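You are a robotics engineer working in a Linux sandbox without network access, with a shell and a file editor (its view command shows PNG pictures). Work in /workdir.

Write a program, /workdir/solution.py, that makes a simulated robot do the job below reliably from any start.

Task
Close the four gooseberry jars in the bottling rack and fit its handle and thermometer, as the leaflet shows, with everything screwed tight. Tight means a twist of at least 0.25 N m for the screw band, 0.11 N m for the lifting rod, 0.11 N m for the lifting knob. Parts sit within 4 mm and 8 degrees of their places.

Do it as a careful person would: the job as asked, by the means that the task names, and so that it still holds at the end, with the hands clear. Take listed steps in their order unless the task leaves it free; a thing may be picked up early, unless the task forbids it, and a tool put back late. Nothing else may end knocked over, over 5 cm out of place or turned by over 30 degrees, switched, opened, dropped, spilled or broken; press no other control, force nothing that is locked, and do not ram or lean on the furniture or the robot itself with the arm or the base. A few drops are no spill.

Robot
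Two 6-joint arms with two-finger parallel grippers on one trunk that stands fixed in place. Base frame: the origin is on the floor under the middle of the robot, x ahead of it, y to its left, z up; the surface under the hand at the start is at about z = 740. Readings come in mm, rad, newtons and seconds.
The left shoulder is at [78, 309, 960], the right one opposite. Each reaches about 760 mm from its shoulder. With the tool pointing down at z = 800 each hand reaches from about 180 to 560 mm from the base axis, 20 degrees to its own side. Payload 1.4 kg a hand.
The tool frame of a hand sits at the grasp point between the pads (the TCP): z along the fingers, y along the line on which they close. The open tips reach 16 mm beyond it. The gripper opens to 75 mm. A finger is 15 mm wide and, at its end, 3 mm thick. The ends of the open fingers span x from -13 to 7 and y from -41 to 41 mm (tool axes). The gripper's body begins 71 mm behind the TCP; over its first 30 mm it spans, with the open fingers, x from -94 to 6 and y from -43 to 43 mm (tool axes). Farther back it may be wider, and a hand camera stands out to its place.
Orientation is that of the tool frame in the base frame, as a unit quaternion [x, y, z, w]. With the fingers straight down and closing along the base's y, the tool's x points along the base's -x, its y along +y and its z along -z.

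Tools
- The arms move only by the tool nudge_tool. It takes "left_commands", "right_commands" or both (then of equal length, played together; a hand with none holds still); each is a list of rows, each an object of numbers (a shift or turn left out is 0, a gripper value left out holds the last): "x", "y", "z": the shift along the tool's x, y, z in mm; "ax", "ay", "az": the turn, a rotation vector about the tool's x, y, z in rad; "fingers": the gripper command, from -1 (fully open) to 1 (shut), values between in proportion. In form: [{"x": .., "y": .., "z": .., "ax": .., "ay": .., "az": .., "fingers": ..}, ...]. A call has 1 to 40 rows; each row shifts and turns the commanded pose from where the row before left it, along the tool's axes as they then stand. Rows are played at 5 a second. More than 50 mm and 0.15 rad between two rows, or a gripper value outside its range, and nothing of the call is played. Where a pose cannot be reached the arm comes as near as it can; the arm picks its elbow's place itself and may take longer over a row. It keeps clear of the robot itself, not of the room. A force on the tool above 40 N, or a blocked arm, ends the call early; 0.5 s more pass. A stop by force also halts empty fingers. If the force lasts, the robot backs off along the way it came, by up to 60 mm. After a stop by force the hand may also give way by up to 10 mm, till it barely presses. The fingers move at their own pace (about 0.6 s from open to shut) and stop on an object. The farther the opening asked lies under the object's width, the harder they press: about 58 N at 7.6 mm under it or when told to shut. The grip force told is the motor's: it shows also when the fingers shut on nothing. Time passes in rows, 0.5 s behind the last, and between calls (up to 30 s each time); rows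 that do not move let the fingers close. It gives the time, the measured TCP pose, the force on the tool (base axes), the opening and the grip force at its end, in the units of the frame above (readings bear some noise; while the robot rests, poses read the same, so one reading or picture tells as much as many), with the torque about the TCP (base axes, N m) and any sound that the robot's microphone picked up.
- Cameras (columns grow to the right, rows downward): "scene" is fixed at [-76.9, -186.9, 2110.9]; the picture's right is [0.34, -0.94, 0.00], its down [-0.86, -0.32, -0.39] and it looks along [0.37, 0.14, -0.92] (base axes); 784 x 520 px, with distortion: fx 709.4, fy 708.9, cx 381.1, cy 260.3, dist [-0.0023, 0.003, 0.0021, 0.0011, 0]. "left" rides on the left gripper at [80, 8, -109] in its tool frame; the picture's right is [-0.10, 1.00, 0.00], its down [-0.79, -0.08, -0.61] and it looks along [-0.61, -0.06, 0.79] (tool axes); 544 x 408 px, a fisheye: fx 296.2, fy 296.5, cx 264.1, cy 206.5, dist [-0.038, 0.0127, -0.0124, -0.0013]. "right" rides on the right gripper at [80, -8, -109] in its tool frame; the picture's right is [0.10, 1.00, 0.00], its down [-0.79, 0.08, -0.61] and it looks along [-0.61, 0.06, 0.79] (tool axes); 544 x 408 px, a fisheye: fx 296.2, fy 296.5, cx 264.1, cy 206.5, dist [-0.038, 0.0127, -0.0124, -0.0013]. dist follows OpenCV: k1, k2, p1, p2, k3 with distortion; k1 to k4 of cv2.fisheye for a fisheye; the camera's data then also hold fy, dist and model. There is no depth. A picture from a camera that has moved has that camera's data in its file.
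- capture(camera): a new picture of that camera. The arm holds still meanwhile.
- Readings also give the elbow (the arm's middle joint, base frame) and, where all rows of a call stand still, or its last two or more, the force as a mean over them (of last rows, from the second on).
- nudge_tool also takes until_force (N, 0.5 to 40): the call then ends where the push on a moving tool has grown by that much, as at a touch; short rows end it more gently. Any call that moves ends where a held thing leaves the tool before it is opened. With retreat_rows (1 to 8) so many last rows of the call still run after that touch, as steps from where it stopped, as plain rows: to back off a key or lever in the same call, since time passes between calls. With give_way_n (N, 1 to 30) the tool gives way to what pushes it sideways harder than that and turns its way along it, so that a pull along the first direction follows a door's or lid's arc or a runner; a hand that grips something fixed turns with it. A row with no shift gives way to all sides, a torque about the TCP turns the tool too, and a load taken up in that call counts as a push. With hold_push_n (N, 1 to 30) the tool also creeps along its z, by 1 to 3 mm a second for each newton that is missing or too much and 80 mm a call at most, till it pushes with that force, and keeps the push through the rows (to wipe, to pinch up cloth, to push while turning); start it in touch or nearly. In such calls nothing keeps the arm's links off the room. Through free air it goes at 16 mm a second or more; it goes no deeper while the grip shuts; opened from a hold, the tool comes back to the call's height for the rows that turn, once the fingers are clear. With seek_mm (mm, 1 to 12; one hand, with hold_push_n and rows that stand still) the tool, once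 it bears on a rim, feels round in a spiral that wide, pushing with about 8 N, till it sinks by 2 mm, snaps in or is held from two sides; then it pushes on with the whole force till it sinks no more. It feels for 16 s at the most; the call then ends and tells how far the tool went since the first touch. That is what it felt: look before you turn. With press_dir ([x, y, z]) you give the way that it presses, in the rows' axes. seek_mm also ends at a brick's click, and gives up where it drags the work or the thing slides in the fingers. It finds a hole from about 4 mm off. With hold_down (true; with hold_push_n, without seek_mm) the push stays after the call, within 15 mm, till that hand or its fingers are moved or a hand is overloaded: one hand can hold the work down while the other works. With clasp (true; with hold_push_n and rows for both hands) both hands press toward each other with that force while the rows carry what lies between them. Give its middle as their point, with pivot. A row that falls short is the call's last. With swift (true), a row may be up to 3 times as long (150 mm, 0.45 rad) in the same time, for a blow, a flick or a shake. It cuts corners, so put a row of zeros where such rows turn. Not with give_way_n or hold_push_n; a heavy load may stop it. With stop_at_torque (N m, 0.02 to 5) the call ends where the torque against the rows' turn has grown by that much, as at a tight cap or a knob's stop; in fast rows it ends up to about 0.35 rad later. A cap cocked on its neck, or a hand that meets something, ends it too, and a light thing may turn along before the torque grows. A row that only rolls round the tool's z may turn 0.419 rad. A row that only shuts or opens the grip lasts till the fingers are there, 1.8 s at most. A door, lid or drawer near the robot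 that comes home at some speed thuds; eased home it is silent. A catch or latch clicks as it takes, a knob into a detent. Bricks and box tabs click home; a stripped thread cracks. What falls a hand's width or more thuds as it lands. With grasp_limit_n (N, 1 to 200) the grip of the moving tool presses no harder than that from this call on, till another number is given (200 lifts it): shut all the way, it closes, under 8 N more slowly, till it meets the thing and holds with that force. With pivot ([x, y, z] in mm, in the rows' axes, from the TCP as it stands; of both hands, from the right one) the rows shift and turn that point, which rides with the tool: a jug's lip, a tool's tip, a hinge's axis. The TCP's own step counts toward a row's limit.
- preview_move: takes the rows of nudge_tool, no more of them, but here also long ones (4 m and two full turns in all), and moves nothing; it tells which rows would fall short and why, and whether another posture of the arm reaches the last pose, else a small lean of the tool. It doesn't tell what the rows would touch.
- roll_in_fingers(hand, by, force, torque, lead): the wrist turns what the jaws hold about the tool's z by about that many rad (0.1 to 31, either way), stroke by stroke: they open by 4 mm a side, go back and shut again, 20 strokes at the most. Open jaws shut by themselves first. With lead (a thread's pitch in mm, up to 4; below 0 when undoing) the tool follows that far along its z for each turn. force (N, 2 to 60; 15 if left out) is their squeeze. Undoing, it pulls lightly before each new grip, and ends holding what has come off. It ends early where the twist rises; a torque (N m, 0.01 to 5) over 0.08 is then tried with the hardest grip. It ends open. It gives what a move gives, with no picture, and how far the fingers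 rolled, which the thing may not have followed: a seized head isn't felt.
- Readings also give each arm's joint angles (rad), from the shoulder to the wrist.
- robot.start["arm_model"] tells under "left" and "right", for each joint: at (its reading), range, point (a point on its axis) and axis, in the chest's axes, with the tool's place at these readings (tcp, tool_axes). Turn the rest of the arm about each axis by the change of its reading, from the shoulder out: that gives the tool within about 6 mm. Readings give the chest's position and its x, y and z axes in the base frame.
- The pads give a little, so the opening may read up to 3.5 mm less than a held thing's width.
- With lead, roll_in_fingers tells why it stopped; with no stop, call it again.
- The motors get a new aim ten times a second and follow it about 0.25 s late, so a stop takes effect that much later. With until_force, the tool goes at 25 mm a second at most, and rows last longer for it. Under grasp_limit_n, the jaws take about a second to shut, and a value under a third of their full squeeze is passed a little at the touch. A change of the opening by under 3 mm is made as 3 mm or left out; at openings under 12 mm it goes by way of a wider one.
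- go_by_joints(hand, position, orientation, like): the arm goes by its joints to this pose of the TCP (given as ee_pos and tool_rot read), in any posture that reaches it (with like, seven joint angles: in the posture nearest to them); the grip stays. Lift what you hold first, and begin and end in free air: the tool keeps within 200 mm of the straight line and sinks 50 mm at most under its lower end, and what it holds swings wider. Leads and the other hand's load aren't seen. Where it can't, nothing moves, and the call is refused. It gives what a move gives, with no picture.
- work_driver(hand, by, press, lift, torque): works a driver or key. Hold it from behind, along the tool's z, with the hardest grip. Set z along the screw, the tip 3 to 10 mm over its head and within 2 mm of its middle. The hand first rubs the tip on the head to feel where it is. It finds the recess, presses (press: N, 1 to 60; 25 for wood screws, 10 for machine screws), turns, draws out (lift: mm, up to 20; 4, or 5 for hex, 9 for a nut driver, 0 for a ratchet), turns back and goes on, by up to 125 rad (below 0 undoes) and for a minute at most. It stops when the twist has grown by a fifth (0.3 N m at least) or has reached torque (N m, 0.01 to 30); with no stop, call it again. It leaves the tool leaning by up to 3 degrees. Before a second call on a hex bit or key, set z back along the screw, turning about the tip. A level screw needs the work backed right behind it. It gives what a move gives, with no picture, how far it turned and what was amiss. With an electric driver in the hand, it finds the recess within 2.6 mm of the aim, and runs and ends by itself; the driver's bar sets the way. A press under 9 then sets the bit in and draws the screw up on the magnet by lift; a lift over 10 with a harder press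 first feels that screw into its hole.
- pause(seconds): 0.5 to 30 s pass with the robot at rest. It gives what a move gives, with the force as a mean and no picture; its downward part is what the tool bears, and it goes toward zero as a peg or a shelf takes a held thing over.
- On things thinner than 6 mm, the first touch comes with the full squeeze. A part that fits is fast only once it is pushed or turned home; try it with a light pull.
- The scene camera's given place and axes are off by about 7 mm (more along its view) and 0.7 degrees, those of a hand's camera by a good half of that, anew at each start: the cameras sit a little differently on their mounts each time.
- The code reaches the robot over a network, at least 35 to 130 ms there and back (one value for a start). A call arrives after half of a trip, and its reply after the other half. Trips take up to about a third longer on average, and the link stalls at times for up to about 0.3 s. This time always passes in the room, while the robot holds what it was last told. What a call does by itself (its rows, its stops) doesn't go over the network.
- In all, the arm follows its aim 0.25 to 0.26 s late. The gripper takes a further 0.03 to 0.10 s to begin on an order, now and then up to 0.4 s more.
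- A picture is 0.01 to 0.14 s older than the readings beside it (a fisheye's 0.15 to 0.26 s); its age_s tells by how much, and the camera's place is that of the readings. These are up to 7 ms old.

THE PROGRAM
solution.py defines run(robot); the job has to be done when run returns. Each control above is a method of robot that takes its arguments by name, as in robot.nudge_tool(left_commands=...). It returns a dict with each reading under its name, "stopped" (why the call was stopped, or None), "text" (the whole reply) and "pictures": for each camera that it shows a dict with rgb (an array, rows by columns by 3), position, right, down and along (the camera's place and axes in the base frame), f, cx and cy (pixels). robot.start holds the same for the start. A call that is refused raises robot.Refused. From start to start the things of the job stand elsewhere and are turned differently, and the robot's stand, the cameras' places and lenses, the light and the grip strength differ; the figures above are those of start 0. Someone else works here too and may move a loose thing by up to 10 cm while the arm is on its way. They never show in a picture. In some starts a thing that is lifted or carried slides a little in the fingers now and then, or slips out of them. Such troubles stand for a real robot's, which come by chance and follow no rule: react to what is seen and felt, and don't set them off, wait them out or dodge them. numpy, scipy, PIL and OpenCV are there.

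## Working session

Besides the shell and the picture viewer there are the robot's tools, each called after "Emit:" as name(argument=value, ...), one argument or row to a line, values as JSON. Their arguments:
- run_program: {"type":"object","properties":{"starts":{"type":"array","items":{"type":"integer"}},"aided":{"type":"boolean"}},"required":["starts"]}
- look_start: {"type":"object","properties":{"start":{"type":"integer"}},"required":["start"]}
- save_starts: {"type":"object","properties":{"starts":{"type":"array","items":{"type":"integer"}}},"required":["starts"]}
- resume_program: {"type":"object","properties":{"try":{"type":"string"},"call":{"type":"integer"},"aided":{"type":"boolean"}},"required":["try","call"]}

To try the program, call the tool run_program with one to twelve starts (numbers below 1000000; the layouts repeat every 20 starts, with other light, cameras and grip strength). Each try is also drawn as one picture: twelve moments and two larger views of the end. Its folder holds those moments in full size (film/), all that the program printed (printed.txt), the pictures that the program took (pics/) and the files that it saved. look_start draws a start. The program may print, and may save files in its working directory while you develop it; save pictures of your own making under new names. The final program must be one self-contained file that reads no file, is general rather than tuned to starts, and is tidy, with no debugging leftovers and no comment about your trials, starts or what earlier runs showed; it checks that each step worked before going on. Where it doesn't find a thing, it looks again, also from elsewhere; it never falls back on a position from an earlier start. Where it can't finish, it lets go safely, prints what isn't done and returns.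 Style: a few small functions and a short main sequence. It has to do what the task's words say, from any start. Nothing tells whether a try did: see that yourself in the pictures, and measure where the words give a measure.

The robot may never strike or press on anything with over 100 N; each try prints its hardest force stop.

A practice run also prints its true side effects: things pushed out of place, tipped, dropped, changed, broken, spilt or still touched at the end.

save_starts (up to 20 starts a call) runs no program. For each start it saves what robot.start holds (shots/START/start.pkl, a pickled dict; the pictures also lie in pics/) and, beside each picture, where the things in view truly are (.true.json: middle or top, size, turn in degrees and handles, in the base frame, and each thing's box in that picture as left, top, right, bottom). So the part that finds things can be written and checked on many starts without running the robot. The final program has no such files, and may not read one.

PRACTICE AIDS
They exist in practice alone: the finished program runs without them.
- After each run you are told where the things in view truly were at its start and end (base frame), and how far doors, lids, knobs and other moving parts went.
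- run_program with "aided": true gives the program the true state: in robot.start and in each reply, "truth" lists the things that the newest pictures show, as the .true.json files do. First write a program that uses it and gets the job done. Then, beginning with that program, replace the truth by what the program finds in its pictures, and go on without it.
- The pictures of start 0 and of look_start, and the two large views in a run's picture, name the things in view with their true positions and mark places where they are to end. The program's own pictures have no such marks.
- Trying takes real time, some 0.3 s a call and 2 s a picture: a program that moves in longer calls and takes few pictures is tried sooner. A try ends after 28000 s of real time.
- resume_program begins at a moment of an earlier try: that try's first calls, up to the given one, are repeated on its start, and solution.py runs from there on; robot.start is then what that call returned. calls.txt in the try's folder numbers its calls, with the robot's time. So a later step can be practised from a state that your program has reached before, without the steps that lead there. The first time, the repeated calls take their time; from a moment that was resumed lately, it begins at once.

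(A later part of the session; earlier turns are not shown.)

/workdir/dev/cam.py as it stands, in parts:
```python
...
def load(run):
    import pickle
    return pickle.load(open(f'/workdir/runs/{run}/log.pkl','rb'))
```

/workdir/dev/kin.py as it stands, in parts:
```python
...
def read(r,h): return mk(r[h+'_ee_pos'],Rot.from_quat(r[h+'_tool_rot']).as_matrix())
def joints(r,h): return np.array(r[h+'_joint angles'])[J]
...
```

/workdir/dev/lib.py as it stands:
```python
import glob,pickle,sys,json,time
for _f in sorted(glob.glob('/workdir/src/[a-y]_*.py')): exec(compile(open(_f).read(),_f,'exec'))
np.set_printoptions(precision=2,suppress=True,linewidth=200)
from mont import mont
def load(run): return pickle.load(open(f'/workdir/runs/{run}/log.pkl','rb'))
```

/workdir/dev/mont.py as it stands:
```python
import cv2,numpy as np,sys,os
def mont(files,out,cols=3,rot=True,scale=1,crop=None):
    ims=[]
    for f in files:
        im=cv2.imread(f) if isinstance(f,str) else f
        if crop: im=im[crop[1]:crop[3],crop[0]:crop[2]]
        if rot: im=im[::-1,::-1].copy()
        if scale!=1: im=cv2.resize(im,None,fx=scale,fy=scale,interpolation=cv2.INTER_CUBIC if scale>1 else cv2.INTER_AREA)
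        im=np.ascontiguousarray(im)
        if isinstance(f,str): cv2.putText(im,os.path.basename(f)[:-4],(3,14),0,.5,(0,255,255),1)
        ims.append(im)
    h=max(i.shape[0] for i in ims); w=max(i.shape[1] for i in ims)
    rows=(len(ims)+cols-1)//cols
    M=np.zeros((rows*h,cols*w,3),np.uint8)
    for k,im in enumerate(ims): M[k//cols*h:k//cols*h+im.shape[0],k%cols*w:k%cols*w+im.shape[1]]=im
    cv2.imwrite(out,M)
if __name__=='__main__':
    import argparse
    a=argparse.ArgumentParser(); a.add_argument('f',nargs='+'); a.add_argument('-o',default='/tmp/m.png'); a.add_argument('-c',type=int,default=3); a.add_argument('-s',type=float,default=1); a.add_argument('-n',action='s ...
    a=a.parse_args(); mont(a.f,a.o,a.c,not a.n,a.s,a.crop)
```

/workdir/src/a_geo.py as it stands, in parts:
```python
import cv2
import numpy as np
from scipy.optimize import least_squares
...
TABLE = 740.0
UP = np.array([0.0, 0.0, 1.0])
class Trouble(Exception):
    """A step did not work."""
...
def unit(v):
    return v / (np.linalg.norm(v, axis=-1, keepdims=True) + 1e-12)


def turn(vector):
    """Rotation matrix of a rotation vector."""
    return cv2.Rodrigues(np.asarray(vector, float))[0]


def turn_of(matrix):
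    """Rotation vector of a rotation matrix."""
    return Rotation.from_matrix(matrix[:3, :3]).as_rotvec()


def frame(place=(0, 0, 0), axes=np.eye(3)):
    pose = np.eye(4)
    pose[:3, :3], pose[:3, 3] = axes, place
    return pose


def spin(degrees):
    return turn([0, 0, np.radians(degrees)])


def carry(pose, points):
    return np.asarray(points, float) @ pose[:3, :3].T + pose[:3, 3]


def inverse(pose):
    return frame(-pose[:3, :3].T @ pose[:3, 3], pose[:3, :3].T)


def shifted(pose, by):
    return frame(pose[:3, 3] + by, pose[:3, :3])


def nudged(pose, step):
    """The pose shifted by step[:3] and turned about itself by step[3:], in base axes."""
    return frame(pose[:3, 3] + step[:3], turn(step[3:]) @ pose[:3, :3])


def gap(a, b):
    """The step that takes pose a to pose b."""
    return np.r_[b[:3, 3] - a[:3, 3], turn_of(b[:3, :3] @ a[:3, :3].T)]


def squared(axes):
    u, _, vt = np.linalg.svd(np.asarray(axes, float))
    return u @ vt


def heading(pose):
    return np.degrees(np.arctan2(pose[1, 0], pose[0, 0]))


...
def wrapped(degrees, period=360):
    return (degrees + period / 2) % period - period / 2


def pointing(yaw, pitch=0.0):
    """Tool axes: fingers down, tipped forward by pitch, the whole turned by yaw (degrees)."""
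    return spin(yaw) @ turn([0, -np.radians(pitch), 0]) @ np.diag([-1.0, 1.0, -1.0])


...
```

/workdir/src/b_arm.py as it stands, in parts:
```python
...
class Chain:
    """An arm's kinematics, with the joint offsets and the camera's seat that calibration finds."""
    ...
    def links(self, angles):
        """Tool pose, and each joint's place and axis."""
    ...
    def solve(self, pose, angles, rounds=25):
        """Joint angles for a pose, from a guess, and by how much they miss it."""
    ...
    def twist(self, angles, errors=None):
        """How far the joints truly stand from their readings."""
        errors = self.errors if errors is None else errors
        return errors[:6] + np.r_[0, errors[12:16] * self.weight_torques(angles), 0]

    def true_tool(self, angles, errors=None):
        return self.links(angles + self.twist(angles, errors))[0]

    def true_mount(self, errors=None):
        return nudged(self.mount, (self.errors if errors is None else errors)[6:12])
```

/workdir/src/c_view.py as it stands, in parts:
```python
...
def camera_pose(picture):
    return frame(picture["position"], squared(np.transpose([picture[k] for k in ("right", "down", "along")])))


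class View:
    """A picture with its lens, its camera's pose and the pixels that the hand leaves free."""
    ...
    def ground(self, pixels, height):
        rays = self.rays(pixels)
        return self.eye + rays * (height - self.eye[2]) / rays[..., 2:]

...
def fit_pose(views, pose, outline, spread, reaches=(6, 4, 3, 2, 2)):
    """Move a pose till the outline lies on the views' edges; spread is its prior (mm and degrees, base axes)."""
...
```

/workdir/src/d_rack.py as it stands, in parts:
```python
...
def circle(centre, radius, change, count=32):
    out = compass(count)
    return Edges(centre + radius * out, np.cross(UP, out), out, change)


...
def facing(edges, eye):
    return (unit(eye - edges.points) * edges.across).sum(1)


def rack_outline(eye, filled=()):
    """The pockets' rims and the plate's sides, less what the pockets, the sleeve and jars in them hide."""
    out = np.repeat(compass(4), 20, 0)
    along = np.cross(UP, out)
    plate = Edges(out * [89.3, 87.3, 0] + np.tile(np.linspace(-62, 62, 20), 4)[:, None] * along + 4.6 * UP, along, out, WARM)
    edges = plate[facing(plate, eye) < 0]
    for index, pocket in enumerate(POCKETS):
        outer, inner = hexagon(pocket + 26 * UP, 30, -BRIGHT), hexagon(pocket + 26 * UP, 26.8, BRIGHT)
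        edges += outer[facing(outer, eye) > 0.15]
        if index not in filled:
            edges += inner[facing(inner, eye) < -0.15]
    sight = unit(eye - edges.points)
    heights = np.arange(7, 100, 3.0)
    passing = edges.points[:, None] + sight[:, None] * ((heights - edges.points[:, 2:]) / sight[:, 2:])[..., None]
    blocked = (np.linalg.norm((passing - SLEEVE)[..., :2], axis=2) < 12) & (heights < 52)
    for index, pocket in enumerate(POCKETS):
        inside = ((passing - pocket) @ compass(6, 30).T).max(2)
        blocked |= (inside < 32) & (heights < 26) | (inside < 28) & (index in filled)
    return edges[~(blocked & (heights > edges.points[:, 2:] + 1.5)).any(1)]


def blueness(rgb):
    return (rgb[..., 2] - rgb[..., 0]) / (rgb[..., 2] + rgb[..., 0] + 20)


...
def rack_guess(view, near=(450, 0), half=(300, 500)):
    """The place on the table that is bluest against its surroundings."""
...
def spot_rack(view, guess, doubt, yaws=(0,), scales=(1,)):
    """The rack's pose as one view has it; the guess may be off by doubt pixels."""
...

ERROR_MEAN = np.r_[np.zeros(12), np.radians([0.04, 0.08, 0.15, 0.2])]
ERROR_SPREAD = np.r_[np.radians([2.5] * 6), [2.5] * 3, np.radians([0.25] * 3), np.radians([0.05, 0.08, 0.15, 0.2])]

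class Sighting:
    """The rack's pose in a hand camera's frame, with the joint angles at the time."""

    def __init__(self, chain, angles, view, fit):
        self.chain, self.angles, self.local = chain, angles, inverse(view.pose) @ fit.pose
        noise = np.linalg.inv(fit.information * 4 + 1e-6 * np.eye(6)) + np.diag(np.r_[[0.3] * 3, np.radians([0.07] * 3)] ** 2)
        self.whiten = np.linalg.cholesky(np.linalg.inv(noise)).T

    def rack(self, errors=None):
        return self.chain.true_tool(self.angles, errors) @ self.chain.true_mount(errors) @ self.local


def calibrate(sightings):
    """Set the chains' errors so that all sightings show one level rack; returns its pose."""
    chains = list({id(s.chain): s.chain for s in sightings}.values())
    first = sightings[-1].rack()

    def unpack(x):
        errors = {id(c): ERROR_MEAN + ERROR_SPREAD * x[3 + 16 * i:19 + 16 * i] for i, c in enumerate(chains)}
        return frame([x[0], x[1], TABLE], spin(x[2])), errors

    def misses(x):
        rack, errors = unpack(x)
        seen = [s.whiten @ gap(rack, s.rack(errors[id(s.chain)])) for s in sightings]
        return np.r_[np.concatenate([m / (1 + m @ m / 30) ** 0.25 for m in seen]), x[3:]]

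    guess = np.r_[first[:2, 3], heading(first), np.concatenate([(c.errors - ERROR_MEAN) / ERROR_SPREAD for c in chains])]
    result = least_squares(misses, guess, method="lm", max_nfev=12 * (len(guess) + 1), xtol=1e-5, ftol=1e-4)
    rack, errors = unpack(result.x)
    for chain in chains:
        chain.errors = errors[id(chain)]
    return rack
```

```bash
cd /workdir; cat > dev/caldata.py <<'E'
from lib import *
def sightings(run):
    L=load(run);K={h:Chain(L[0],h) for h in('left','right')};S=[]
    p=[r for r in L if r.get('cam')=='scene'][0]['pictures']['scene'];v=View(p,camera_pose(p));g=spot_rack(v,rack_guess(v),12,range(-45,46,5)).pose;rack=frame([*g[:2,3],TABLE],spin(heading(g)))
    prev={h:np.array(L[0][h+'_joint angles'])[JOINTS] for h in K};cnt={h:0 for h in K}
    for r in L[1:]:
        if 'cmd' in r: h=r['hand'];q=np.array(r[h+'_joint angles'])[JOINTS];dq=q-prev[h];prev[h]=q
        elif r['cam']!='scene':
            h=r['cam'];k=K[h];p=r['pictures'][h];q=k.solve(camera_pose(p)@inverse(k.mount),q)[0]-PLAY*np.sign(dq)
            v=View(p,k.true_tool(q)@k.true_mount());v.free[(v.rgb.max(2)<110)&(blueness(v.rgb)<.05)]=0
            f=spot_rack(v,rack,50,(-8,-4,0,4,8),(.94,1,1.06)) if cnt[h]<1 else spot_rack(v,rack,16 if cnt[h]<3 else 6);cnt[h]+=1
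            for i in range(2): f=fit_pose([v],f.pose,rack_outline,[30,30,30,6,6,6],(3,2,2,2))
            if f.share>.6:
                S.append(Sighting(k,q,v,f));S[-1].h=h;S[-1].share=f.share
                if cnt[h] in(1,2,3,6,16): rack=calibrate(S)
    t=L[0]['truth'][0]
    return S,K,frame([*t['centre'][:2],TABLE],spin(t['yaw']+90))
E
cat > /tmp/b.py <<'E'
import sys;sys.path.insert(0,'/workdir/dev')
from caldata import *
for run in('005_start0','005_start18'):
  S,K,T=sightings(run);print(run,np.round([s.share for s in S],2))
  for h,k in K.items():
    ss=[s for s in S if s.h==h]
    for name,sb,st,sl in(('plain',1e-3,1e-3,1e-3),('base',20,1e-3,1e-3),('tool',1e-3,20,1e-3),('links',1e-3,1e-3,10)):
        sp=np.r_[ERROR_SPREAD,[sb]*3,[st]*3,[sl]*12,np.radians(.4)];sp[:6]*=2
        def res(x,raw=False):
            e=x*sp;er=e[:16]+ERROR_MEAN;o=[]
            for s in ss:
                q=s.angles+k.twist(s.angles,er);tool,P,A=k.links(q);d=e[16:19]+tool[:3,:3]@e[19:22]
                Rj=np.eye(3)
                for j in range(5):
                    Rj=Rj@turn(k.axes[j]*(q[j]-k.rest[j]))
                    if j>0: d=d+Rj@e[19+3*j:22+3*j]
                g=gap(nudged(T,np.r_[0,0,0,0,0,e[-1]]),shifted(tool,d)@k.true_mount(er)@s.local);o.append(g*[1,1,1,57,57,57] if raw else s.whiten@g)
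            return np.array(o) if raw else np.r_[np.ravel(o),x]
        r=least_squares(res,np.zeros(len(sp)),loss='soft_l1',f_scale=2,ftol=1e-4);e=r.x*sp
        print(h,name,'cost %.0f'%r.cost,'off',np.degrees(e[:6]).round(1),'mnt',e[6:9].round(1),'flex',np.degrees(e[12:16]+ERROR_MEAN[12:]),{'plain':'','base':e[16:19].round(1),'tool':e[19:22].round(1),'links':e[22:34].round(0)}[name],'rms',np.sqrt((res(r.x,True)**2).mean(0)))
E
OMP_NUM_THREADS=1 python3 /tmp/b.py
```

```text
005_start0 [0.93 0.97 1.   0.9  0.94 0.98 0.97 0.83 0.95 0.73 0.72 1.   0.67 0.73 0.85 0.73 0.81 0.65 0.64 0.81 0.81 0.69 0.73 0.64 0.81 0.71 0.9  0.7  0.74 0.8  0.85]
left plain cost 350 off [ 2.2 -4.9  2.4 -4.9  1.5  2.7] mnt [ 3.9  0.8 -0.3] flex [ 0.18  0.31 -0.89  1.3 ]  rms [1.23 1.81 1.08 0.61 0.62 0.32]
left base cost 101 off [ 1.1  1.7 -2.2 -4.6  1.2  1.9] mnt [ 2.7 -0.1 -0.2] flex [-0.02  0.09  0.09  0.15] [-20.9  10.2   2. ] rms [0.59 0.61 0.83 0.27 0.5  0.31]
left tool cost 349 off [ 2.2 -4.8  2.3 -4.9  1.5  2.7] mnt [ 0.1  0.  -0. ] flex [ 0.17  0.3  -0.91  1.23] [ 3.9  0.8 -0.5] rms [1.23 1.81 1.08 0.61 0.62 0.32]
left links cost 144 off [ 2.4 -0.7  0.2 -4.3  1.4  2.3] mnt [ 0.8 -0.2 -0.6] flex [ 0.06 -0.11  0.17  0.16] [-2.  0. -9. -9. -3. -3. -1.  1. -5. -1.  0. 11.] rms [1.07 1.22 0.98 0.31 0.52 0.31]
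right plain cost 149 off [ 0.  -3.7  2.5 -3.6 -0.1  2.9] mnt [ 3.6  0.9 -2.2] flex [0.14 0.17 0.   1.97]  rms [1.11 0.41 0.42 0.35 0.31 0.31]
right base cost 73 off [-0.8 -1.3 -0.1 -2.2 -0.1  2.6] mnt [ 3.6  1.  -4.2] flex [0.06 0.08 0.16 0.17] [-10.9   0.8  -6.3] rms [0.38 0.31 0.41 0.31 0.19 0.31]
right tool cost 147 off [ 0.  -3.6  2.4 -3.6 -0.1  2.9] mnt [ 0.1  0.  -0. ] flex [ 0.14  0.17 -0.03  1.9 ] [ 3.5  0.9 -2.3] rms [1.12 0.41 0.42 0.35 0.32 0.31]
right links cost 78 off [-0.4 -0.5 -0.1 -2.8 -0.   2.8] mnt [ 2.5  0.6 -0.6] flex [0.04 0.07 0.13 0.13] [-1.  1. -2. -5. -0. -2. -3.  0. -6. -3.  0. 11.] rms [0.55 0.35 0.36 0.3  0.18 0.31]
005_start18 [0.94 0.96 0.99 0.91 0.93 0.97 0.98 0.83 0.91 0.99 0.61 0.78 0.88 0.76 0.97 0.8  0.97 0.68 0.95 0.97 0.98 0.91 0.84 0.82 0.98 0.97 1.   0.91 0.91 0.89 0.96 0.98]
left plain cost 51 off [-0.9  1.  -0.7  0.2 -1.3 -2.2] mnt [-0.4 -1.2  2.2] flex [-0.02  0.12  0.1   0.34]  rms [0.42 0.53 0.42 0.09 0.11 0.1 ]
left base cost 43 off [-0.7 -0.2 -0.4  0.9 -1.3 -2.1] mnt [-0.7 -1.   0.2] flex [0.03 0.06 0.14 0.22] [ 2.8 -0.1 -7.3] rms [0.34 0.47 0.43 0.06 0.12 0.1 ]
left tool cost 51 off [-0.9  1.  -0.7  0.2 -1.3 -2.2] mnt [-0. -0.  0.] flex [-0.01  0.12  0.11  0.36] [-0.4 -1.2  2.4] rms [0.42 0.53 0.42 0.09 0.11 0.1 ]
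left links cost 47 off [-1.1  0.4 -0.3  0.1 -1.3 -2.2] mnt [-0.5 -0.9  0.1] flex [-0.    0.11  0.24  0.22] [ 1. -1. -1.  0. -1.  0.  1. -1. -3.  0.  0. -1.] rms [0.44 0.45 0.44 0.09 0.1  0.1 ]
right plain cost 89 off [-0.2 -0.6  0.3 -1.1 -0.5 -0.7] mnt [-0.2 -2.  -0.8] flex [0.03 0.14 0.05 0.45]  rms [0.53 0.38 0.48 0.54 0.16 0.15]
right base cost 81 off [-0.7 -0.4 -0.3 -0.5 -0.5 -0.8] mnt [-0.4 -2.  -2. ] flex [0.03 0.1  0.21 0.16] [-3.7  2.8 -4.1] rms [0.43 0.44 0.49 0.53 0.13 0.15]
right tool cost 89 off [-0.2 -0.5  0.3 -1.1 -0.5 -0.7] mnt [-0. -0. -0.] flex [0.03 0.14 0.04 0.44] [-0.2 -2.1 -0.9] rms [0.53 0.38 0.48 0.54 0.16 0.15]
right links cost 69 off [-0.6  0.3 -0.4 -0.9 -0.4 -0.8] mnt [-0.8 -2.3 -0.2] flex [0.01 0.1  0.18 0.13] [ 0.  0. -0. -1.  0. -0. -1.  0. -1. -2.  2.  3.] rms [0.43 0.35 0.35 0.53 0.11 0.15]
```

```bash
cd /workdir; cat > src/b_arm.py <<'E'


# ---------------------------------------------------------------- arms

JOINTS = [0, 1, 3, 4, 5, 6]
PLAY = np.radians([0.14, 0.02, 0.02, 0.02, 0.05, 0.02])
ROW_KEYS = ("x", "y", "z", "ax", "ay", "az")
OPEN = 75.0

# A chain's errors: joint offsets, the camera's seat, the joints' give under weight, a shift of the whole.
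ERROR_MEAN = np.r_[np.zeros(12), np.radians([0.03, 0.09, 0.15, 0.18]), np.zeros(3)]
ERROR_SPREAD = np.r_[np.radians([1.2, 1.2, 1.2, 3, 2, 2]), [2.5] * 3, np.radians([0.25] * 3),
                     np.radians([0.03, 0.04, 0.08, 0.1]), [6.0] * 3]


def turns(axis, angles):
    """Rotation matrices about one axis."""
    cross = np.cross(np.eye(3), axis)
    angles = np.asarray(angles)[..., None, None]
    return np.eye(3) + np.sin(angles) * cross + (1 - np.cos(angles)) * (cross @ cross)


def angle_about(axis, a, b):
    return np.arctan2(np.cross(a, b) @ axis, (a * b).sum(-1) - (a @ axis) * (b @ axis))


def apply(matrices, vectors):
    return (matrices @ vectors[..., None])[..., 0]


class Chain:
    """An arm's kinematics, as read and as they truly are."""

    def __init__(self, start, side):
        model, chest = start["arm_model"][side], np.array(start["chest position"])
        self.rest = np.array(model["at"])[JOINTS]
        self.low, self.high = np.array(model["range"])[JOINTS].T
        self.points = np.array(model["point"])[JOINTS] + chest
        self.axes = unit(np.array(model["axis"])[JOINTS])
        self.tool = frame(model["tcp"] + chest, squared(np.transpose(model["tool_axes"])))
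        self.mount = inverse(self.tool) @ camera_pose(start["pictures"][side])
        self.wrist = self.points[4] + self.axes[4] * ((self.points[5] - self.points[4]) @ self.axes[4])
        self.errors = ERROR_MEAN.copy()

    def links(self, angles):
        """Tool poses, and each joint's place and axis, for one or many postures."""
        axes, origin = np.eye(3), np.zeros(3)
        places, lines = [], []
        for j, (point, axis) in enumerate(zip(self.points, self.axes)):
            place = origin + axes @ point
            axes = axes @ turns(axis, angles[..., j] - self.rest[j])
            origin = place - axes @ point
            places.append(origin + axes @ point)
            lines.append(axes @ axis)
        return frame(origin, axes) @ self.tool, np.stack(places, -2), np.stack(lines, -2)

    def solve(self, poses):
        """Joint angles for one or many tool poses, and how far they keep from their ends (below 0: out of reach)."""
        moved = poses @ inverse(self.tool)
        base, shoulder, elbow, hinge = self.points[:4]
        first, side, fifth, sixth = self.axes[[0, 1, 4, 5]]
        wrist = apply(moved[..., :3, :3], self.wrist) + moved[..., :3, 3]
        swing = angle_about(first, self.wrist - base, wrist - base)
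        back = turns(first, -swing)
        wrist, axes = apply(back, wrist - base) + base, back @ moved[..., :3, :3]
        sway = np.arcsin(np.clip((axes @ sixth) @ side, -1, 1)) - np.arcsin(sixth @ side)
        sway = sway * np.sign(np.cross(fifth, sixth) @ side)
        pitch = angle_about(side, turns(fifth, sway) @ sixth, axes @ sixth)
        roll = angle_about(sixth, fifth, (turns(fifth, -sway) @ turns(side, -pitch) @ axes) @ fifth)
        span = wrist - turns(side, pitch) @ (self.wrist - hinge) - shoulder
        upper, fore = elbow - shoulder, hinge - elbow
        cosine = ((span * span).sum(-1) - upper @ upper - fore @ fore) / (2 * np.sqrt((upper @ upper) * (fore @ fore)))
        bend = np.arccos(np.clip(cosine, -1, 1)) - angle_about(side, upper, fore)
        lift = angle_about(side, upper + turns(side, bend) @ fore, span)
        angles = self.rest + np.stack([swing, lift, bend, pitch - lift - bend, sway, roll], -1)
        angles = wrapped(angles - (self.low + self.high) / 2, 2 * np.pi) + (self.low + self.high) / 2
        room = np.minimum(angles - self.low, self.high - angles).min(-1)
        return angles, np.minimum(room, 5 * (0.985 - cosine))

    def twist(self, angles, errors):
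        """How far the joints truly stand from their readings."""
        tool, places, lines = self.links(angles)
        centres = np.concatenate([(places[..., 1:3, :] + places[..., 2:4, :]) / 2, places[..., 4:, :],
                                  (tool @ [-40, 0, -110, 1])[..., None, :3]], -2)
        weights = np.array([15, 14, 4.5, 4, 8]) * 1e-3
        twist = np.zeros(angles.shape) + errors[:6]
        for j in range(1, 5):
            lever = weights[j - 1:] @ (centres[..., j - 1:, :] - places[..., j:j + 1, :])
            twist[..., j] += errors[11 + j] * (np.cross(UP, lever) * lines[..., j, :]).sum(-1)
        return twist

    def shift(self, errors):
        """The readings are about right where the hand works, whatever the joints' offsets."""
        return errors[16:] + self.tool[:3, 3] - self.links(self.rest + self.twist(self.rest, errors))[0][:3, 3]

    def true_tool(self, angles, errors=None):
        errors = self.errors if errors is None else errors
        return shifted(self.links(angles + self.twist(angles, errors))[0], self.shift(errors))

    def true_mount(self, errors=None):
        return nudged(self.mount, (self.errors if errors is None else errors)[6:12])

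    def readings_for(self, poses):
        """The joint readings at which the tool truly has these poses, and the room left to the joints' ends."""
        angles = self.solve(shifted(poses, -self.shift(self.errors)))[0]
        angles = angles - self.twist(angles, self.errors)
        reached = np.abs(self.true_tool(angles) - poses)[..., :3, 3].max(-1) < 1
        return angles, np.where(reached, self.solve(self.links(angles)[0])[1], -1)


def line(start, end, step=30.0, swing=6.0):
    """Poses along a straight move, at most step mm and swing degrees apart."""
    whole = gap(start, end)
    count = int(max(np.linalg.norm(whole[:3]) / step, np.degrees(np.linalg.norm(whole[3:])) / swing)) + 1
    return np.array([nudged(start, whole * (i + 1) / count) for i in range(count)])


def grip_command(width):
    return float(np.clip(1 - 2 * width / OPEN, -1, 1))


class Arm:
    """One arm, moved and read in true poses."""

    def __init__(self, robot, side):
        self.robot, self.side, self.chain = robot, side, Chain(robot.start, side)
        self.angles, self.slack, self.sag = self.chain.rest, np.zeros(6), np.zeros(6)
        self.note(robot.start)
        self.aim = self.read

    def note(self, reply):
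        self.reply = reply
        self.width, self.force, self.torque, self.squeeze = (
            np.array(reply[f"{self.side}_{k}"]) for k in ("gripper_width", "contact_force", "ft_torque", "grasp_force"))
        self.note_pose(frame(reply[self.side + "_ee_pos"], Rotation.from_quat(reply[self.side + "_tool_rot"]).as_matrix()))

    def note_pose(self, read):
        self.read = read
        self.pass_by(self.chain.solve(read)[0])

    def pass_by(self, angles):
        """Follow the play in the gears as the motors go to new angles."""
        self.slack = np.clip(self.slack - (angles - self.angles), -PLAY, PLAY)
        self.angles = angles

    @property
    def pose(self):
        return self.chain.true_tool(self.angles + self.slack)

    def send(self, rows, **options):
        """Play rows; where the robot has moved the aim itself, take the aim anew from the readings."""
        self.note(self.robot.nudge_tool(**{self.side + "_commands": rows}, **options))
        halted = bool(self.reply["stopped"]) or "out of reach" in self.reply["text"]
        if halted or {"hold_push_n", "give_way_n"} & set(options):
            self.aim, self.sag = self.read, np.zeros(6)
        return not halted

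    def rows_to(self, goals):
        rows = []
        for goal in goals:
            for pose in line(self.aim, nudged(goal, self.sag), 49, 8.4):
                step = inverse(self.aim) @ pose
                rows.append(dict(zip(ROW_KEYS, np.r_[step[:3, 3], turn_of(step)].tolist())))
                self.aim = pose
        return rows

    def follow_angles(self, postures, width=None, rest=0, **options):
        """Go through postures (as read), a row each; False if the robot stopped short."""
        rows = self.rows_to(self.chain.links(postures)[0]) + [{"x": 0.0} for _ in range(rest)]
        if width is not None:
            rows[0]["fingers"] = grip_command(width)
        for angles in postures[:-1] if np.abs(postures[-1] - self.angles).max() > 0.1 else ():
            self.pass_by(angles)
        return all(self.send(rows[i:i + 40], **options) for i in range(0, len(rows), 40))

    def follow(self, poses, **options):
        angles, room = self.chain.readings_for(np.asarray(poses))
        if room.min() < -0.02:
            raise Trouble(f"the {self.side} hand cannot reach {np.round(poses[-1][:3, 3])}")
        return self.follow_angles(angles, **options)

    def glide(self, pose, step=30.0, **options):
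        """Move in a straight line."""
        return self.follow(line(self.pose, pose, step), **options)

    def swing_path(self, start, end):
        """Postures from one to another, easing in and out."""
        poses = self.chain.links(np.linspace(start, end, 5))[0]
        steps = np.array([gap(a, b) for a, b in zip(poses, poses[1:])])
        count = int(max(np.linalg.norm(steps[:, :3], axis=1).sum() / 36, np.linalg.norm(steps[:, 3:], axis=1).sum() / 0.115)) + 2
        pace = np.minimum(np.minimum(np.arange(count) + 0.6, count - 0.4 - np.arange(count)), 1.5)
        return start + np.cumsum(pace)[:, None] / pace.sum() * (end - start)

    def swing(self, pose, **options):
        """Move by the joints."""
        angles, room = self.chain.readings_for(pose)
        if room < 0:
            raise Trouble(f"the {self.side} hand cannot reach {np.round(pose[:3, 3])}")
        self.sag = np.zeros(6)
        return self.follow_angles(self.swing_path(self.angles, angles), **options)

    def settle(self, pose, within=0.6, tries=5):
        """Correct the aim till the hand rests at a pose in free air."""
        for _ in range(tries):
            miss = gap(self.pose, pose)
            if np.linalg.norm(miss[:3]) < within and np.linalg.norm(miss[3:]) < 0.012:
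                break
            self.sag = np.clip(self.sag + miss * [0.9, 0.9, 0.9, 0.6, 0.6, 0.6], -SAG_LIMIT, SAG_LIMIT)
            self.follow([pose], rest=1)

    def grip(self, width, **options):
        """Set the fingers and wait for them."""
        self.send([{"fingers": grip_command(width)}, {"x": 0.0}], **options)

    def look(self):
        picture = self.robot.capture(camera=self.side)["pictures"][self.side]
        self.note_pose(camera_pose(picture) @ inverse(self.chain.mount))
        view = View(picture, self.pose @ self.chain.true_mount())
        view.angles, view.tool = self.angles + self.slack, self.pose
        hide_hand(view, self.width)
        return view


SAG_LIMIT = np.array([15, 15, 15, 0.05, 0.05, 0.05])
E
python3 - <<'E'
s=open('/workdir/src/a_geo.py').read()
s=s.replace('''    pose = np.eye(4)
    pose[:3, :3], pose[:3, 3] = axes, place
    return pose''','''    """One pose or many, from places and axes."""
    pose = np.zeros(np.broadcast_shapes(np.shape(place)[:-1], np.shape(axes)[:-2]) + (4, 4))
    pose[..., :3, :3], pose[..., :3, 3], pose[..., 3, 3] = axes, place, 1
    return pose''').replace("return frame(pose[:3, 3] + by, pose[:3, :3])","return frame(pose[..., :3, 3] + by, pose[..., :3, :3])")
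open('/workdir/src/a_geo.py','w').write(s)
s=open('/workdir/src/d_rack.py').read()
a=s.index('ERROR_MEAN =')
s=s[:a]+'''class Sighting:
    """The rack's pose in a hand camera's frame, with the joint angles at the time."""

    def __init__(self, view, fit):
        self.angles, self.local = view.angles, inverse(view.pose) @ fit.pose
        noise = np.linalg.inv(fit.information * 4 + 1e-6 * np.eye(6)) + np.diag(np.r_[[0.3] * 3, np.radians([0.07] * 3)] ** 2)
        self.whiten = np.linalg.cholesky(np.linalg.inv(noise)).T


def calibrate(sightings, rack):
    """Set the chains' errors so that all sightings (a list for each chain) show one level rack; returns its pose."""
    def unpack(x):
        return frame([x[0], x[1], TABLE], spin(x[2])), ERROR_MEAN + ERROR_SPREAD * x[3:].reshape(len(sightings), -1)

    def misses(x):
        rack, errors = unpack(x)
        result = [x[3:]]
        for (chain, seen), error in zip(sightings.items(), errors):
            racks = chain.true_tool(np.array([s.angles for s in seen]), error) @ chain.true_mount(error) @ [s.local for s in seen]
            steps = np.c_[racks[:, :3, 3] - rack[:3, 3], Rotation.from_matrix(racks[:, :3, :3] @ rack[:3, :3].T).as_rotvec()]
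            steps = apply(np.array([s.whiten for s in seen]), steps)
            result.append((steps / (1 + (steps ** 2).sum(1, keepdims=True) / 15) ** 0.3).ravel())
        return np.concatenate(result)

    guess = np.r_[rack[:2, 3], heading(rack), np.ravel([(chain.errors - ERROR_MEAN) / ERROR_SPREAD for chain in sightings])]
    rack, errors = unpack(least_squares(misses, guess, ftol=1e-4, max_nfev=20).x)
    for chain, error in zip(sightings, errors):
        chain.errors = error
    return rack


def aimed(arm, target, axes, distance, above=-16.0):
    """The tool pose with these axes whose camera sees a point at that distance, so many degrees off its middle."""
    mount = arm.chain.true_mount()
    sight = mount[:3, :3] @ [0, np.sin(np.radians(above)), np.cos(np.radians(above))]
    return frame(target - apply(axes, mount[:3, 3] + distance * sight), axes)


def bearing(arm, place):
    return np.degrees(np.arctan2(*(place[:2] - arm.chain.points[0, :2])[::-1]))


def rack_stations(arm, rack, floor):
    """Reachable poses over the floor height that see the rack from many sides, the most unlike ones first."""
    poses = []
    for tip, roll, sway, distance in itertools.product(range(-30, 41, 10), range(-100, 101, 20), (-20, 0, 20), range(220, 421, 40)):
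        axes = spin(bearing(arm, rack[:3, 3])) @ turn(np.radians([sway, -tip, 0])) @ pointing(roll)
        poses.append(aimed(arm, rack[:3, 3] + 15 * UP, axes, distance, -20))
    poses = np.array(poses)
    angles, room = arm.chain.readings_for(poses)
    sight = rack[:3, 3] - (poses @ arm.chain.mount)[:, :3, 3]
    good = (room > 0.15) & (hand_points(poses, OPEN)[..., 2].min(1) > floor) & (unit(sight)[:, 2] < -0.7) & (poses[:, 0, 3] < 560)
    poses, angles, cost = poses[good], angles[good], np.linalg.norm(sight[good], axis=1) / 150
    chosen = [np.argmin(cost + np.abs(angles[:, 5]) + np.abs(angles[:, 4] - np.pi / 2))]
    while len(chosen) < min(12, len(poses)):
        apart = np.linalg.norm((angles[:, None] - angles[chosen]) * [2, 1.5, 1.5, 1.5, 1.5, 0.7], axis=2).min(1)
        chosen.append(np.argmax(apart - 0.5 * cost))
    return poses[chosen]


def learn_arm(arm, rack, sightings, count=8):
    """Look at the rack from many postures and work out the arm's errors."""
    seen = []
    for pose in rack_stations(arm, rack, TABLE + 185):
        if arm.chain.readings_for(pose)[1] < 0.03 or not arm.swing(pose, rest=2):
            continue
        view = arm.look()
        fit = spot_rack(view, rack, 16) if seen else spot_rack(view, rack, 46, (-8, -4, 0, 4, 8), (0.94, 1, 1.06))
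        if fit.share > 0.6 and fit.count > 60:
            seen.append(Sighting(view, fit))
            sightings[arm.chain] = seen
            rack = calibrate(sightings, rack)
        if len(seen) == count:
            break
    if len(seen) < 4:
        raise Trouble(f"the {arm.side} camera does not find the rack")
    return rack
'''
s=s.replace('''        if index not in filled:
            edges += inner[facing(inner, eye) < -0.15]''','''        if index not in filled:
            edges += inner[facing(inner, eye) < -0.15]
            for side in (-11, 11):
                hole = circle(pocket + [0, side, 5], 4.5, -WARM - BRIGHT, 12)
                edges += hole[facing(hole, eye) > 0]''') if 0 else s
open('/workdir/src/d_rack.py','w').write(s)
s=open('/workdir/src/a_geo.py').read()
s=s.replace("import cv2\n","import itertools\n\nimport cv2\n",1)
open('/workdir/src/a_geo.py','w').write(s)
E
cat > src/c_hand.py <<'E'


def hand_points(poses, width):
    local = np.array([[0, s * 41, 16, 1] for s in (-1, 1)] + [[x, s * 60, -71, 1] for s in (-1, 1) for x in (-94, 6)] + [[80, 0, -95, 1]], float)
    return np.swapaxes(poses @ local.T, -1, -2)[..., :3]


def hide_hand(view, width):
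    view.free[(view.rgb.max(2) < 110) & (blueness(view.rgb) < .05)] = 0
E
cat > dev/tap.py <<'E'
# development-only recorder: wraps the robot and logs every call without the pixels
import pickle,time
class Tap:
    def __init__(s,robot):
        s._r=robot;s.start=robot.start;s.Refused=robot.Refused;s.f=open('log.pkl','wb');s.n=0;s.truth=robot.start.get('truth');s.clock=robot.start.get('clock',0)
        s.put(dict(kind='start',reply=s.strip(robot.start)))
    def strip(s,r):
        r=dict(r)
        if r.get('pictures'): r['pictures']={c:{k:v for k,v in p.items() if k!='rgb'} for c,p in r['pictures'].items()}
        return r
    def put(s,d): d['n']=s.n;pickle.dump(d,s.f);s.f.flush()
    def __getattr__(s,name):
        def call(**kw):
            r=getattr(s._r,name)(**kw);s.n+=1
            if r.get('truth'): s.truth=r['truth']
            s.clock=r.get('clock',s.clock)
            s.put(dict(kind=name,args=kw,reply=s.strip(r)));return r
        return call
def readlog(run):
    f=open(f'/workdir/runs/{run}/log.pkl','rb');L=[]
    while True:
        try: L.append(pickle.load(f))
        except Exception: return L
E
cat > dev/lib.py <<'E'
import os
os.environ.setdefault('OMP_NUM_THREADS','1');os.environ.setdefault('OPENBLAS_NUM_THREADS','1')
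import glob,pickle,sys,json,time
for _f in sorted(glob.glob('/workdir/src/[a-y]_*.py')): exec(compile(open(_f).read(),_f,'exec'))
cv2.setNumThreads(1)
np.set_printoptions(precision=2,suppress=True,linewidth=200)
from mont import mont
from tap import Tap,readlog
def load(run): return pickle.load(open(f'/workdir/runs/{run}/log.pkl','rb'))
_look=Arm.look
def _look2(self):
    v=_look(self)
    if isinstance(self.robot,Tap):
        v.n=self.robot.n
        self.robot.put(dict(kind='view',side=self.side,pose=v.pose,tool=v.tool,angles=v.angles,width=float(self.width),errors=self.chain.errors,mount=self.chain.true_mount(),tag=getattr(self.robot,'tag','') if 'tag' in self.robot.__dict__ else ''))
    return v
Arm.look=_look2
def views(run,L=None,only=None):
    L=L or readlog(run);out=[]
    for i,d in enumerate(L):
        if d['kind']=='view' and (only is None or only(d)):
            c=[e for e in L[:i] if e['kind']=='capture'][-1];p=dict(c['reply']['pictures'][d['side']])
            p['rgb']=cv2.imread(f"/workdir/runs/{run}/pics/{d['n']:03d}_{d['side']}.png")[...,::-1]
            v=View(p,d['pose']);v.__dict__.update({k:d[k] for k in('tool','angles','width','errors','tag','n','side','mount')});v.raw=p['rgb'];v.truth=c['reply'].get('truth');hide_hand(v,v.width);out.append(v)
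    return out
E
cat > /tmp/b.py <<'E'
import sys;sys.path.insert(0,'/workdir/dev')
from lib import *
s=pickle.load(open('/workdir/shots/18/start.pkl','rb'))
class R: start=s
for h in('left','right'):
    a=Arm(R,h);k=a.chain
    q=k.low+(k.high-k.low)*np.random.rand(500,6)*.9+.02;q[:,1]=np.abs(q[:,1])*.6;q[:,2]=np.clip(q[:,2],.3,2.2);q[:,0]*=.3
    T=k.links(q)[0];q2,room=k.solve(T);print(np.percentile(np.abs(q2-q).max(1),[50,90,99]),np.abs(k.links(q2)[0]-T).max((1,2)).max())
    t=time.time();P=rack_stations(a,frame([467,-28,740]),925);print(time.time()-t);print(np.c_[P[:,:3,3],np.degrees(k.solve(P)[0])].round())
p=s['pictures']['scene'];v=View(p,camera_pose(p));print(v.ground([223,430],760),v.ground([271,383],750))
E
python3 /tmp/b.py
```

```text
[0.   0.   0.01] 3.88455220801643
0.09698224067687988
[[395.  33. 949.  39.  26.  80.  55.  90.  -0.]
 [352. 126. 979.   8.  -5. 127.  30.  53.  78.]
 [296.  45. 984.  70.  -4. 125.  31. 126. -78.]
 [456.   8. 968.  42.  41.  52.  77.  90. -97.]
 [425. -23. 967.  36.  40.  55.  75.  90.  97.]
 [349.  23. 975.  37.   1. 113.  36.  89.  99.]
 [396.  72. 979.  41.   2. 111.  37.  91. -98.]
 [382. -26. 953.  59.  31.  80.  57. 116. -82.]
 [443.  57. 952.  18.  30.  82.  56.  64.  82.]
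 [463. 121. 962.  20.  28.  74.  65.  65. -76.]
 [323. -60. 963.  58.  25.  78.  63. 115.  96.]
 [423.  36. 956.  42.  23.  85.  52.  91. -77.]]
[0.   0.   0.01] 3.0323711523337806
0.09349203109741211
[[ 389.  -82.  948.   34.   18.   91.   51.   90.   -0.]
 [ 340. -170.  979.   -1.  -11.  132.   34.   52.   74.]
 [ 291.  -86.  983.   68.  -10.  130.   34.  128.  -74.]
 [ 488. -128.  945.   19.   39.   60.   76.   68.  -94.]
 [ 467.  -90.  961.   14.   40.   61.   76.   68.   81.]
 [ 398.  -10.  958.   52.   45.   52.   80.  112.  -42.]
 [ 301.   30.  991.   59.   18.   82.   70.  116.  103.]
 [ 288.  -90.  980.   35.  -28.  139.   29.   91.  101.]
 [ 345. -165.  985.   33.  -27.  138.   29.   89. -101.]
 [ 382.  -24.  953.   56.   24.   91.   54.  116.  -81.]
 [ 395.  -48.  957.   30.   13.   99.   48.   89.   97.]
 [ 414.  -55.  962.   33.   37.   58.   74.   90.   19.]]
[400.43 412.69 760.  ] [410.13 300.06 750.  ]
```

```bash
cd /workdir; cat > solution.py <<'E'
import sys;sys.path.insert(0,'/workdir/dev')
from lib import *
def run(robot):
    robot=Tap(robot);A={h:Arm(robot,h) for h in('left','right')};L,R=A['left'],A['right']
    park={'left':frame([230,480,970],pointing(20)),'right':frame([230,-480,970],pointing(-20))}
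    for h in A: A[h].swing(park[h])
    p=robot.capture(camera='scene')['pictures']['scene'];v=View(p,camera_pose(p));g=spot_rack(v,rack_guess(v),12,range(-45,46,5)).pose;rack=frame([*g[:2,3],TABLE],spin(heading(g)))
    S={}
    for h in('right','left'):
        robot.tag='cal';rack=learn_arm(A[h],rack,S,10);print(h,rack[:3,3],heading(rack),robot.clock)
        A[h].swing(park[h])
    robot.put(dict(kind='rack',pose=rack))
    def close(a,name,target,specs,safe=940):
        robot.tag=name;target=np.array(target,float);first=True
        for yaw,pitch,d in specs:
            T=aimed(a,target,pointing(yaw,pitch),d,-14)
            if a.chain.readings_for(T)[1]<.03: print('skip',name,yaw,pitch);continue
            if first: a.swing(shifted(T,[0,0,max(0,safe-T[2,3])]));first=False
            a.swing(T,rest=2);a.look()
        a.glide(shifted(a.pose,[-10,0,max(0,safe-a.pose[2,3])]))
    close(R,'jar',[449,-213,800],[(10,10,190),(60,0,180),(-50,0,180),(10,35,180),(10,-20,190)])
    close(R,'band',[410,-342,760],[(0,0,170),(-40,0,170),(-40,25,170),(0,-25,170)],900)
    close(R,'rack',carry(rack,[0,0,20]),[(30,5,190),(-30,5,180),(80,0,180),(20,30,190)],900)
    close(R,'sleeve',carry(rack,[75,0,40]),[(30,15,170),(70,10,170)],900)
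    robot.tag='fingers'
    R.swing(frame([470,-330,870],pointing(0,0)),rest=2)
    for w in(75,45,15,0): R.grip(w);R.look()
    R.grip(75);R.swing(park['right'])
    close(L,'ring',[410,135,763],[(-20,0,160),(-70,0,160),(-70,30,170),(-30,-25,165)])
    close(L,'lid',[485,210,760],[(-30,10,170),(-10,10,170),(-20,35,190)])
    close(L,'knob',[400,412,760],[(30,0,160),(70,0,160),(30,30,170),(30,50,190),(30,-25,165)])
    close(L,'rod',[410,300,850],[(0,5,190),(-60,10,200),(60,10,200),(0,40,220)],950)
    close(L,'thermo',[560,285,850],[(0,25,210),(-30,35,220),(30,35,220)],950)
    robot.tag='fingers'
    L.swing(frame([400,130,900],pointing(-30,0)),rest=2)
    for w in(75,45,15,0): L.grip(w);L.look()
    L.grip(75)
    robot.tag='other'
    L.swing(frame([330,200,980],pointing(-90,35)),rest=2)
    for yaw in(0,90,-90,45):
        R.swing(frame([340,-30,930],pointing(yaw,0)),rest=2);R.look();L.look()
E
```

```text
(no output)
```

Emit:
run_program(
  starts=[18],
)

```text
start 18: the program crashed; ended at 158 s after 63 calls; force stops 0; side effects: none; picture: runs/006_start18/film.png
truly, at the start (base frame, mm): bottling rack middle [467.0, -28.0, 765.0], turned -88.0 degrees; gooseberry jar middle [308.0, -170.0, 781.0], turned 126.0 degrees; rubber ring middle [335.0, 135.0, 764.0], turned -90.0 degrees; glass lid middle [329.0, 376.0, 751.0], turned 54.0 degrees; gooseberry jar middle [449.0, -213.0, 786.0], turned 1.0 degrees; rubber ring middle [410.0, 135.0, 764.0], turned -90.0 degrees; glass lid middle [410.0, 210.0, 761.0], turned -90.0 degrees; gooseberry jar middle [621.0, -414.0, 776.0], turned 101.0 degrees; rubber ring middle [485.0, 135.0, 764.0], turned -90.0 degrees; glass lid middle [485.0, 210.0, 761.0], turned -90.0 degrees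; gooseberry jar middle [627.0, -257.0, 782.0], turned 138.0 degrees; rubber ring middle [560.0, 135.0, 764.0], turned -90.0 degrees; glass lid middle [604.0, 34.0, 751.0], turned -110.0 degrees; bottling thermometer middle [560.0, 285.0, 821.0], turned -90.0 degrees; screw band middle [299.0, -315.0, 760.0], turned -4.0 degrees; screw band middle [410.0, -342.0, 760.0], turned -89.0 degrees
truly, at the end (base frame, mm): bottling rack middle [467.0, -28.0, 765.0], turned -88.0 degrees; gooseberry jar middle [308.0, -170.0, 781.0], turned 126.0 degrees; rubber ring middle [335.0, 135.0, 764.0], turned -90.0 degrees; glass lid middle [329.0, 376.0, 751.0], turned 54.0 degrees; gooseberry jar middle [449.0, -213.0, 786.0], turned 1.0 degrees; rubber ring middle [410.0, 135.0, 764.0], turned -90.0 degrees; glass lid middle [410.0, 210.0, 761.0], turned -90.0 degrees; gooseberry jar middle [621.0, -414.0, 776.0], turned 101.0 degrees; rubber ring middle [485.0, 135.0, 764.0], turned -90.0 degrees; glass lid middle [485.0, 210.0, 761.0], turned -90.0 degrees; gooseberry jar middle [627.0, -257.0, 782.0], turned 138.0 degrees; rubber ring middle [560.0, 135.0, 764.0], turned -90.0 degrees; glass lid middle [604.0, 34.0, 751.0], turned -110.0 degrees; bottling thermometer middle [560.0, 285.0, 821.0], turned -90.0 degrees; screw band middle [299.0, -315.0, 760.0], turned -4.0 degrees; screw band middle [410.0, -342.0, 760.0], turned -89.0 degrees
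right [466.78 -26.33 740.  ] 2.992184403336367 59.8
left [469.29 -27.02 740.  ] 2.206519722096776 124.1
skip jar 10 -20
skip band 0 -25
Traceback (most recent call last):
  File "solution.py", line 23, in run
    close(R,'rack',carry(rack,[0,0,20]),[(30,5,190),(-30,5,180),(80,0,180),(20,30,190)],900)
    ~~~~~^^^^^^^^^^^^^^^^^^^^^^^^^^^^^^^^^^^^^^^^^^^^^^^^^^^^^^^^^^^^^^^^^^^^^^^^^^^^^^^^^^^
  File "solution.py", line 18, in close
    if first: a.swing(shifted(T,[0,0,max(0,safe-T[2,3])]));first=False
              ~~~~~~~^^^^^^^^^^^^^^^^^^^^^^^^^^^^^^^^^^^^^
  File "/workdir/src/b_arm.py", line 198, in swing
    raise Trouble(f"the {self.side} hand cannot reach {np.round(pose[:3, 3])}")
lib.Trouble: the right hand cannot reach [465. -27. 900.]
```

```bash
cd /workdir; tail -3 runs/006_start18/calls.txt; cat >> dev/lib.py <<'E'
def resumed(robot,run,upto=10**9):
    L=readlog(run);now=robot.start;print('resume keys',[k for k in now if not k.startswith(('left','right'))])
    robot=Tap(robot);robot.start=L[0]['reply'];A={h:Arm(robot,h) for h in('left','right')}
    robot.f.seek(0);robot.f.truncate();robot.put(L[0])
    for d in L:
        if d['n']>upto: break
        if d['kind']=='view': A[d['side']].chain.errors=d['errors']
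    r=robot.pause(seconds=.5)
    for a in A.values(): a.note(r);a.aim=a.read
    return robot,A,L
E
python3 - <<'E'
s=open('/workdir/solution.py').read()
a=s.index("    robot=Tap");b=s.index("    def close")
s=s[:a]+'''    robot,A,log=resumed(robot,'006_start18');L,R=A['left'],A['right']
    park={'left':frame([230,480,970],pointing(20)),'right':frame([230,-480,970],pointing(-20))}
    rack=[d for d in log if d['kind']=='rack'][0]['pose']
'''+s[b:]
s=s.replace("if first: a.swing(shifted(T,[0,0,max(0,safe-T[2,3])]));first=False","if first: up(a,T,safe);first=False")
s=s.replace("a.glide(shifted(a.pose,[-10,0,max(0,safe-a.pose[2,3])]))","up(a,a.pose,safe)")
s=s.replace("    def close",'''    def up(a,T,safe):
        T=shifted(T,[0,0,max(0,safe-T[2,3])])
        while a.chain.readings_for(T)[1]<.03: T=frame(T[:3,3],spin(bearing(a,T[:3,3]))@turn([0,-.05,0])@spin(-bearing(a,T[:3,3]))@T[:3,:3])
        a.swing(T)
    def close''')
s=s.replace("    close(R,'jar'","    0 and close(R,'jar'").replace("    close(R,'band'","    0 and close(R,'band'")
open('/workdir/solution.py','w').write(s)
E
```

```text
61 156.0 s nudge_tool
62 156.1 s capture
63 157.6 s nudge_tool
```

Emit:
resume_program(
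  try="006_start18",
  call=63,
)

```text
start 18: the program crashed; ended at 273 s after 82 calls; force stops 0; side effects: none; picture: runs/007_start18/film.png
truly, at the start (base frame, mm): bottling rack middle [467.0, -28.0, 765.0], turned -88.0 degrees; gooseberry jar middle [308.0, -170.0, 781.0], turned 126.0 degrees; rubber ring middle [335.0, 135.0, 764.0], turned -90.0 degrees; glass lid middle [329.0, 376.0, 751.0], turned 54.0 degrees; gooseberry jar middle [449.0, -213.0, 786.0], turned 1.0 degrees; rubber ring middle [410.0, 135.0, 764.0], turned -90.0 degrees; glass lid middle [410.0, 210.0, 761.0], turned -90.0 degrees; gooseberry jar middle [621.0, -414.0, 776.0], turned 101.0 degrees; rubber ring middle [485.0, 135.0, 764.0], turned -90.0 degrees; glass lid middle [485.0, 210.0, 761.0], turned -90.0 degrees; gooseberry jar middle [627.0, -257.0, 782.0], turned 138.0 degrees; rubber ring middle [560.0, 135.0, 764.0], turned -90.0 degrees; glass lid middle [604.0, 34.0, 751.0], turned -110.0 degrees; bottling thermometer middle [560.0, 285.0, 821.0], turned -90.0 degrees; screw band middle [299.0, -315.0, 760.0], turned -4.0 degrees; screw band middle [410.0, -342.0, 760.0], turned -89.0 degrees
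truly, at the end (base frame, mm): bottling rack middle [467.0, -28.0, 765.0], turned -88.0 degrees; gooseberry jar middle [308.0, -170.0, 781.0], turned 126.0 degrees; rubber ring middle [335.0, 135.0, 764.0], turned -90.0 degrees; gooseberry jar middle [449.0, -213.0, 786.0], turned 1.0 degrees; rubber ring middle [410.0, 135.0, 764.0], turned -90.0 degrees; glass lid middle [410.0, 210.0, 761.0], turned -90.0 degrees; gooseberry jar middle [621.0, -414.0, 776.0], turned 101.0 degrees; rubber ring middle [485.0, 135.0, 764.0], turned -90.0 degrees; glass lid middle [485.0, 210.0, 761.0], turned -90.0 degrees; gooseberry jar middle [627.0, -257.0, 782.0], turned 138.0 degrees; rubber ring middle [560.0, 135.0, 764.0], turned -90.0 degrees; glass lid middle [604.0, 34.0, 751.0], turned -110.0 degrees; bottling thermometer middle [560.0, 285.0, 821.0], turned -90.0 degrees; screw band middle [299.0, -315.0, 760.0], turned -4.0 degrees; screw band middle [410.0, -342.0, 760.0], turned -89.0 degrees; screw band middle [490.0, -341.0, 760.0], turned -89.0 degrees
resume keys ['stopped', 'text', 'clock', 'chest position', 'chest axes', 'pictures', 'arm_model']
skip rack 80 0
skip sleeve 30 15
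skip sleeve 70 10
skip ring -30 -25
skip knob 30 -25
Traceback (most recent call last):
  File "solution.py", line 39, in run
    R.swing(frame([340,-30,930],pointing(yaw,0)),rest=2);R.look();L.look()
    ~~~~~~~^^^^^^^^^^^^^^^^^^^^^^^^^^^^^^^^^^^^^^^^^^^^^
  File "/workdir/src/b_arm.py", line 198, in swing
    raise Trouble(f"the {self.side} hand cannot reach {np.round(pose[:3, 3])}")
lib.Trouble: the right hand cannot reach [340. -30. 930.]
```

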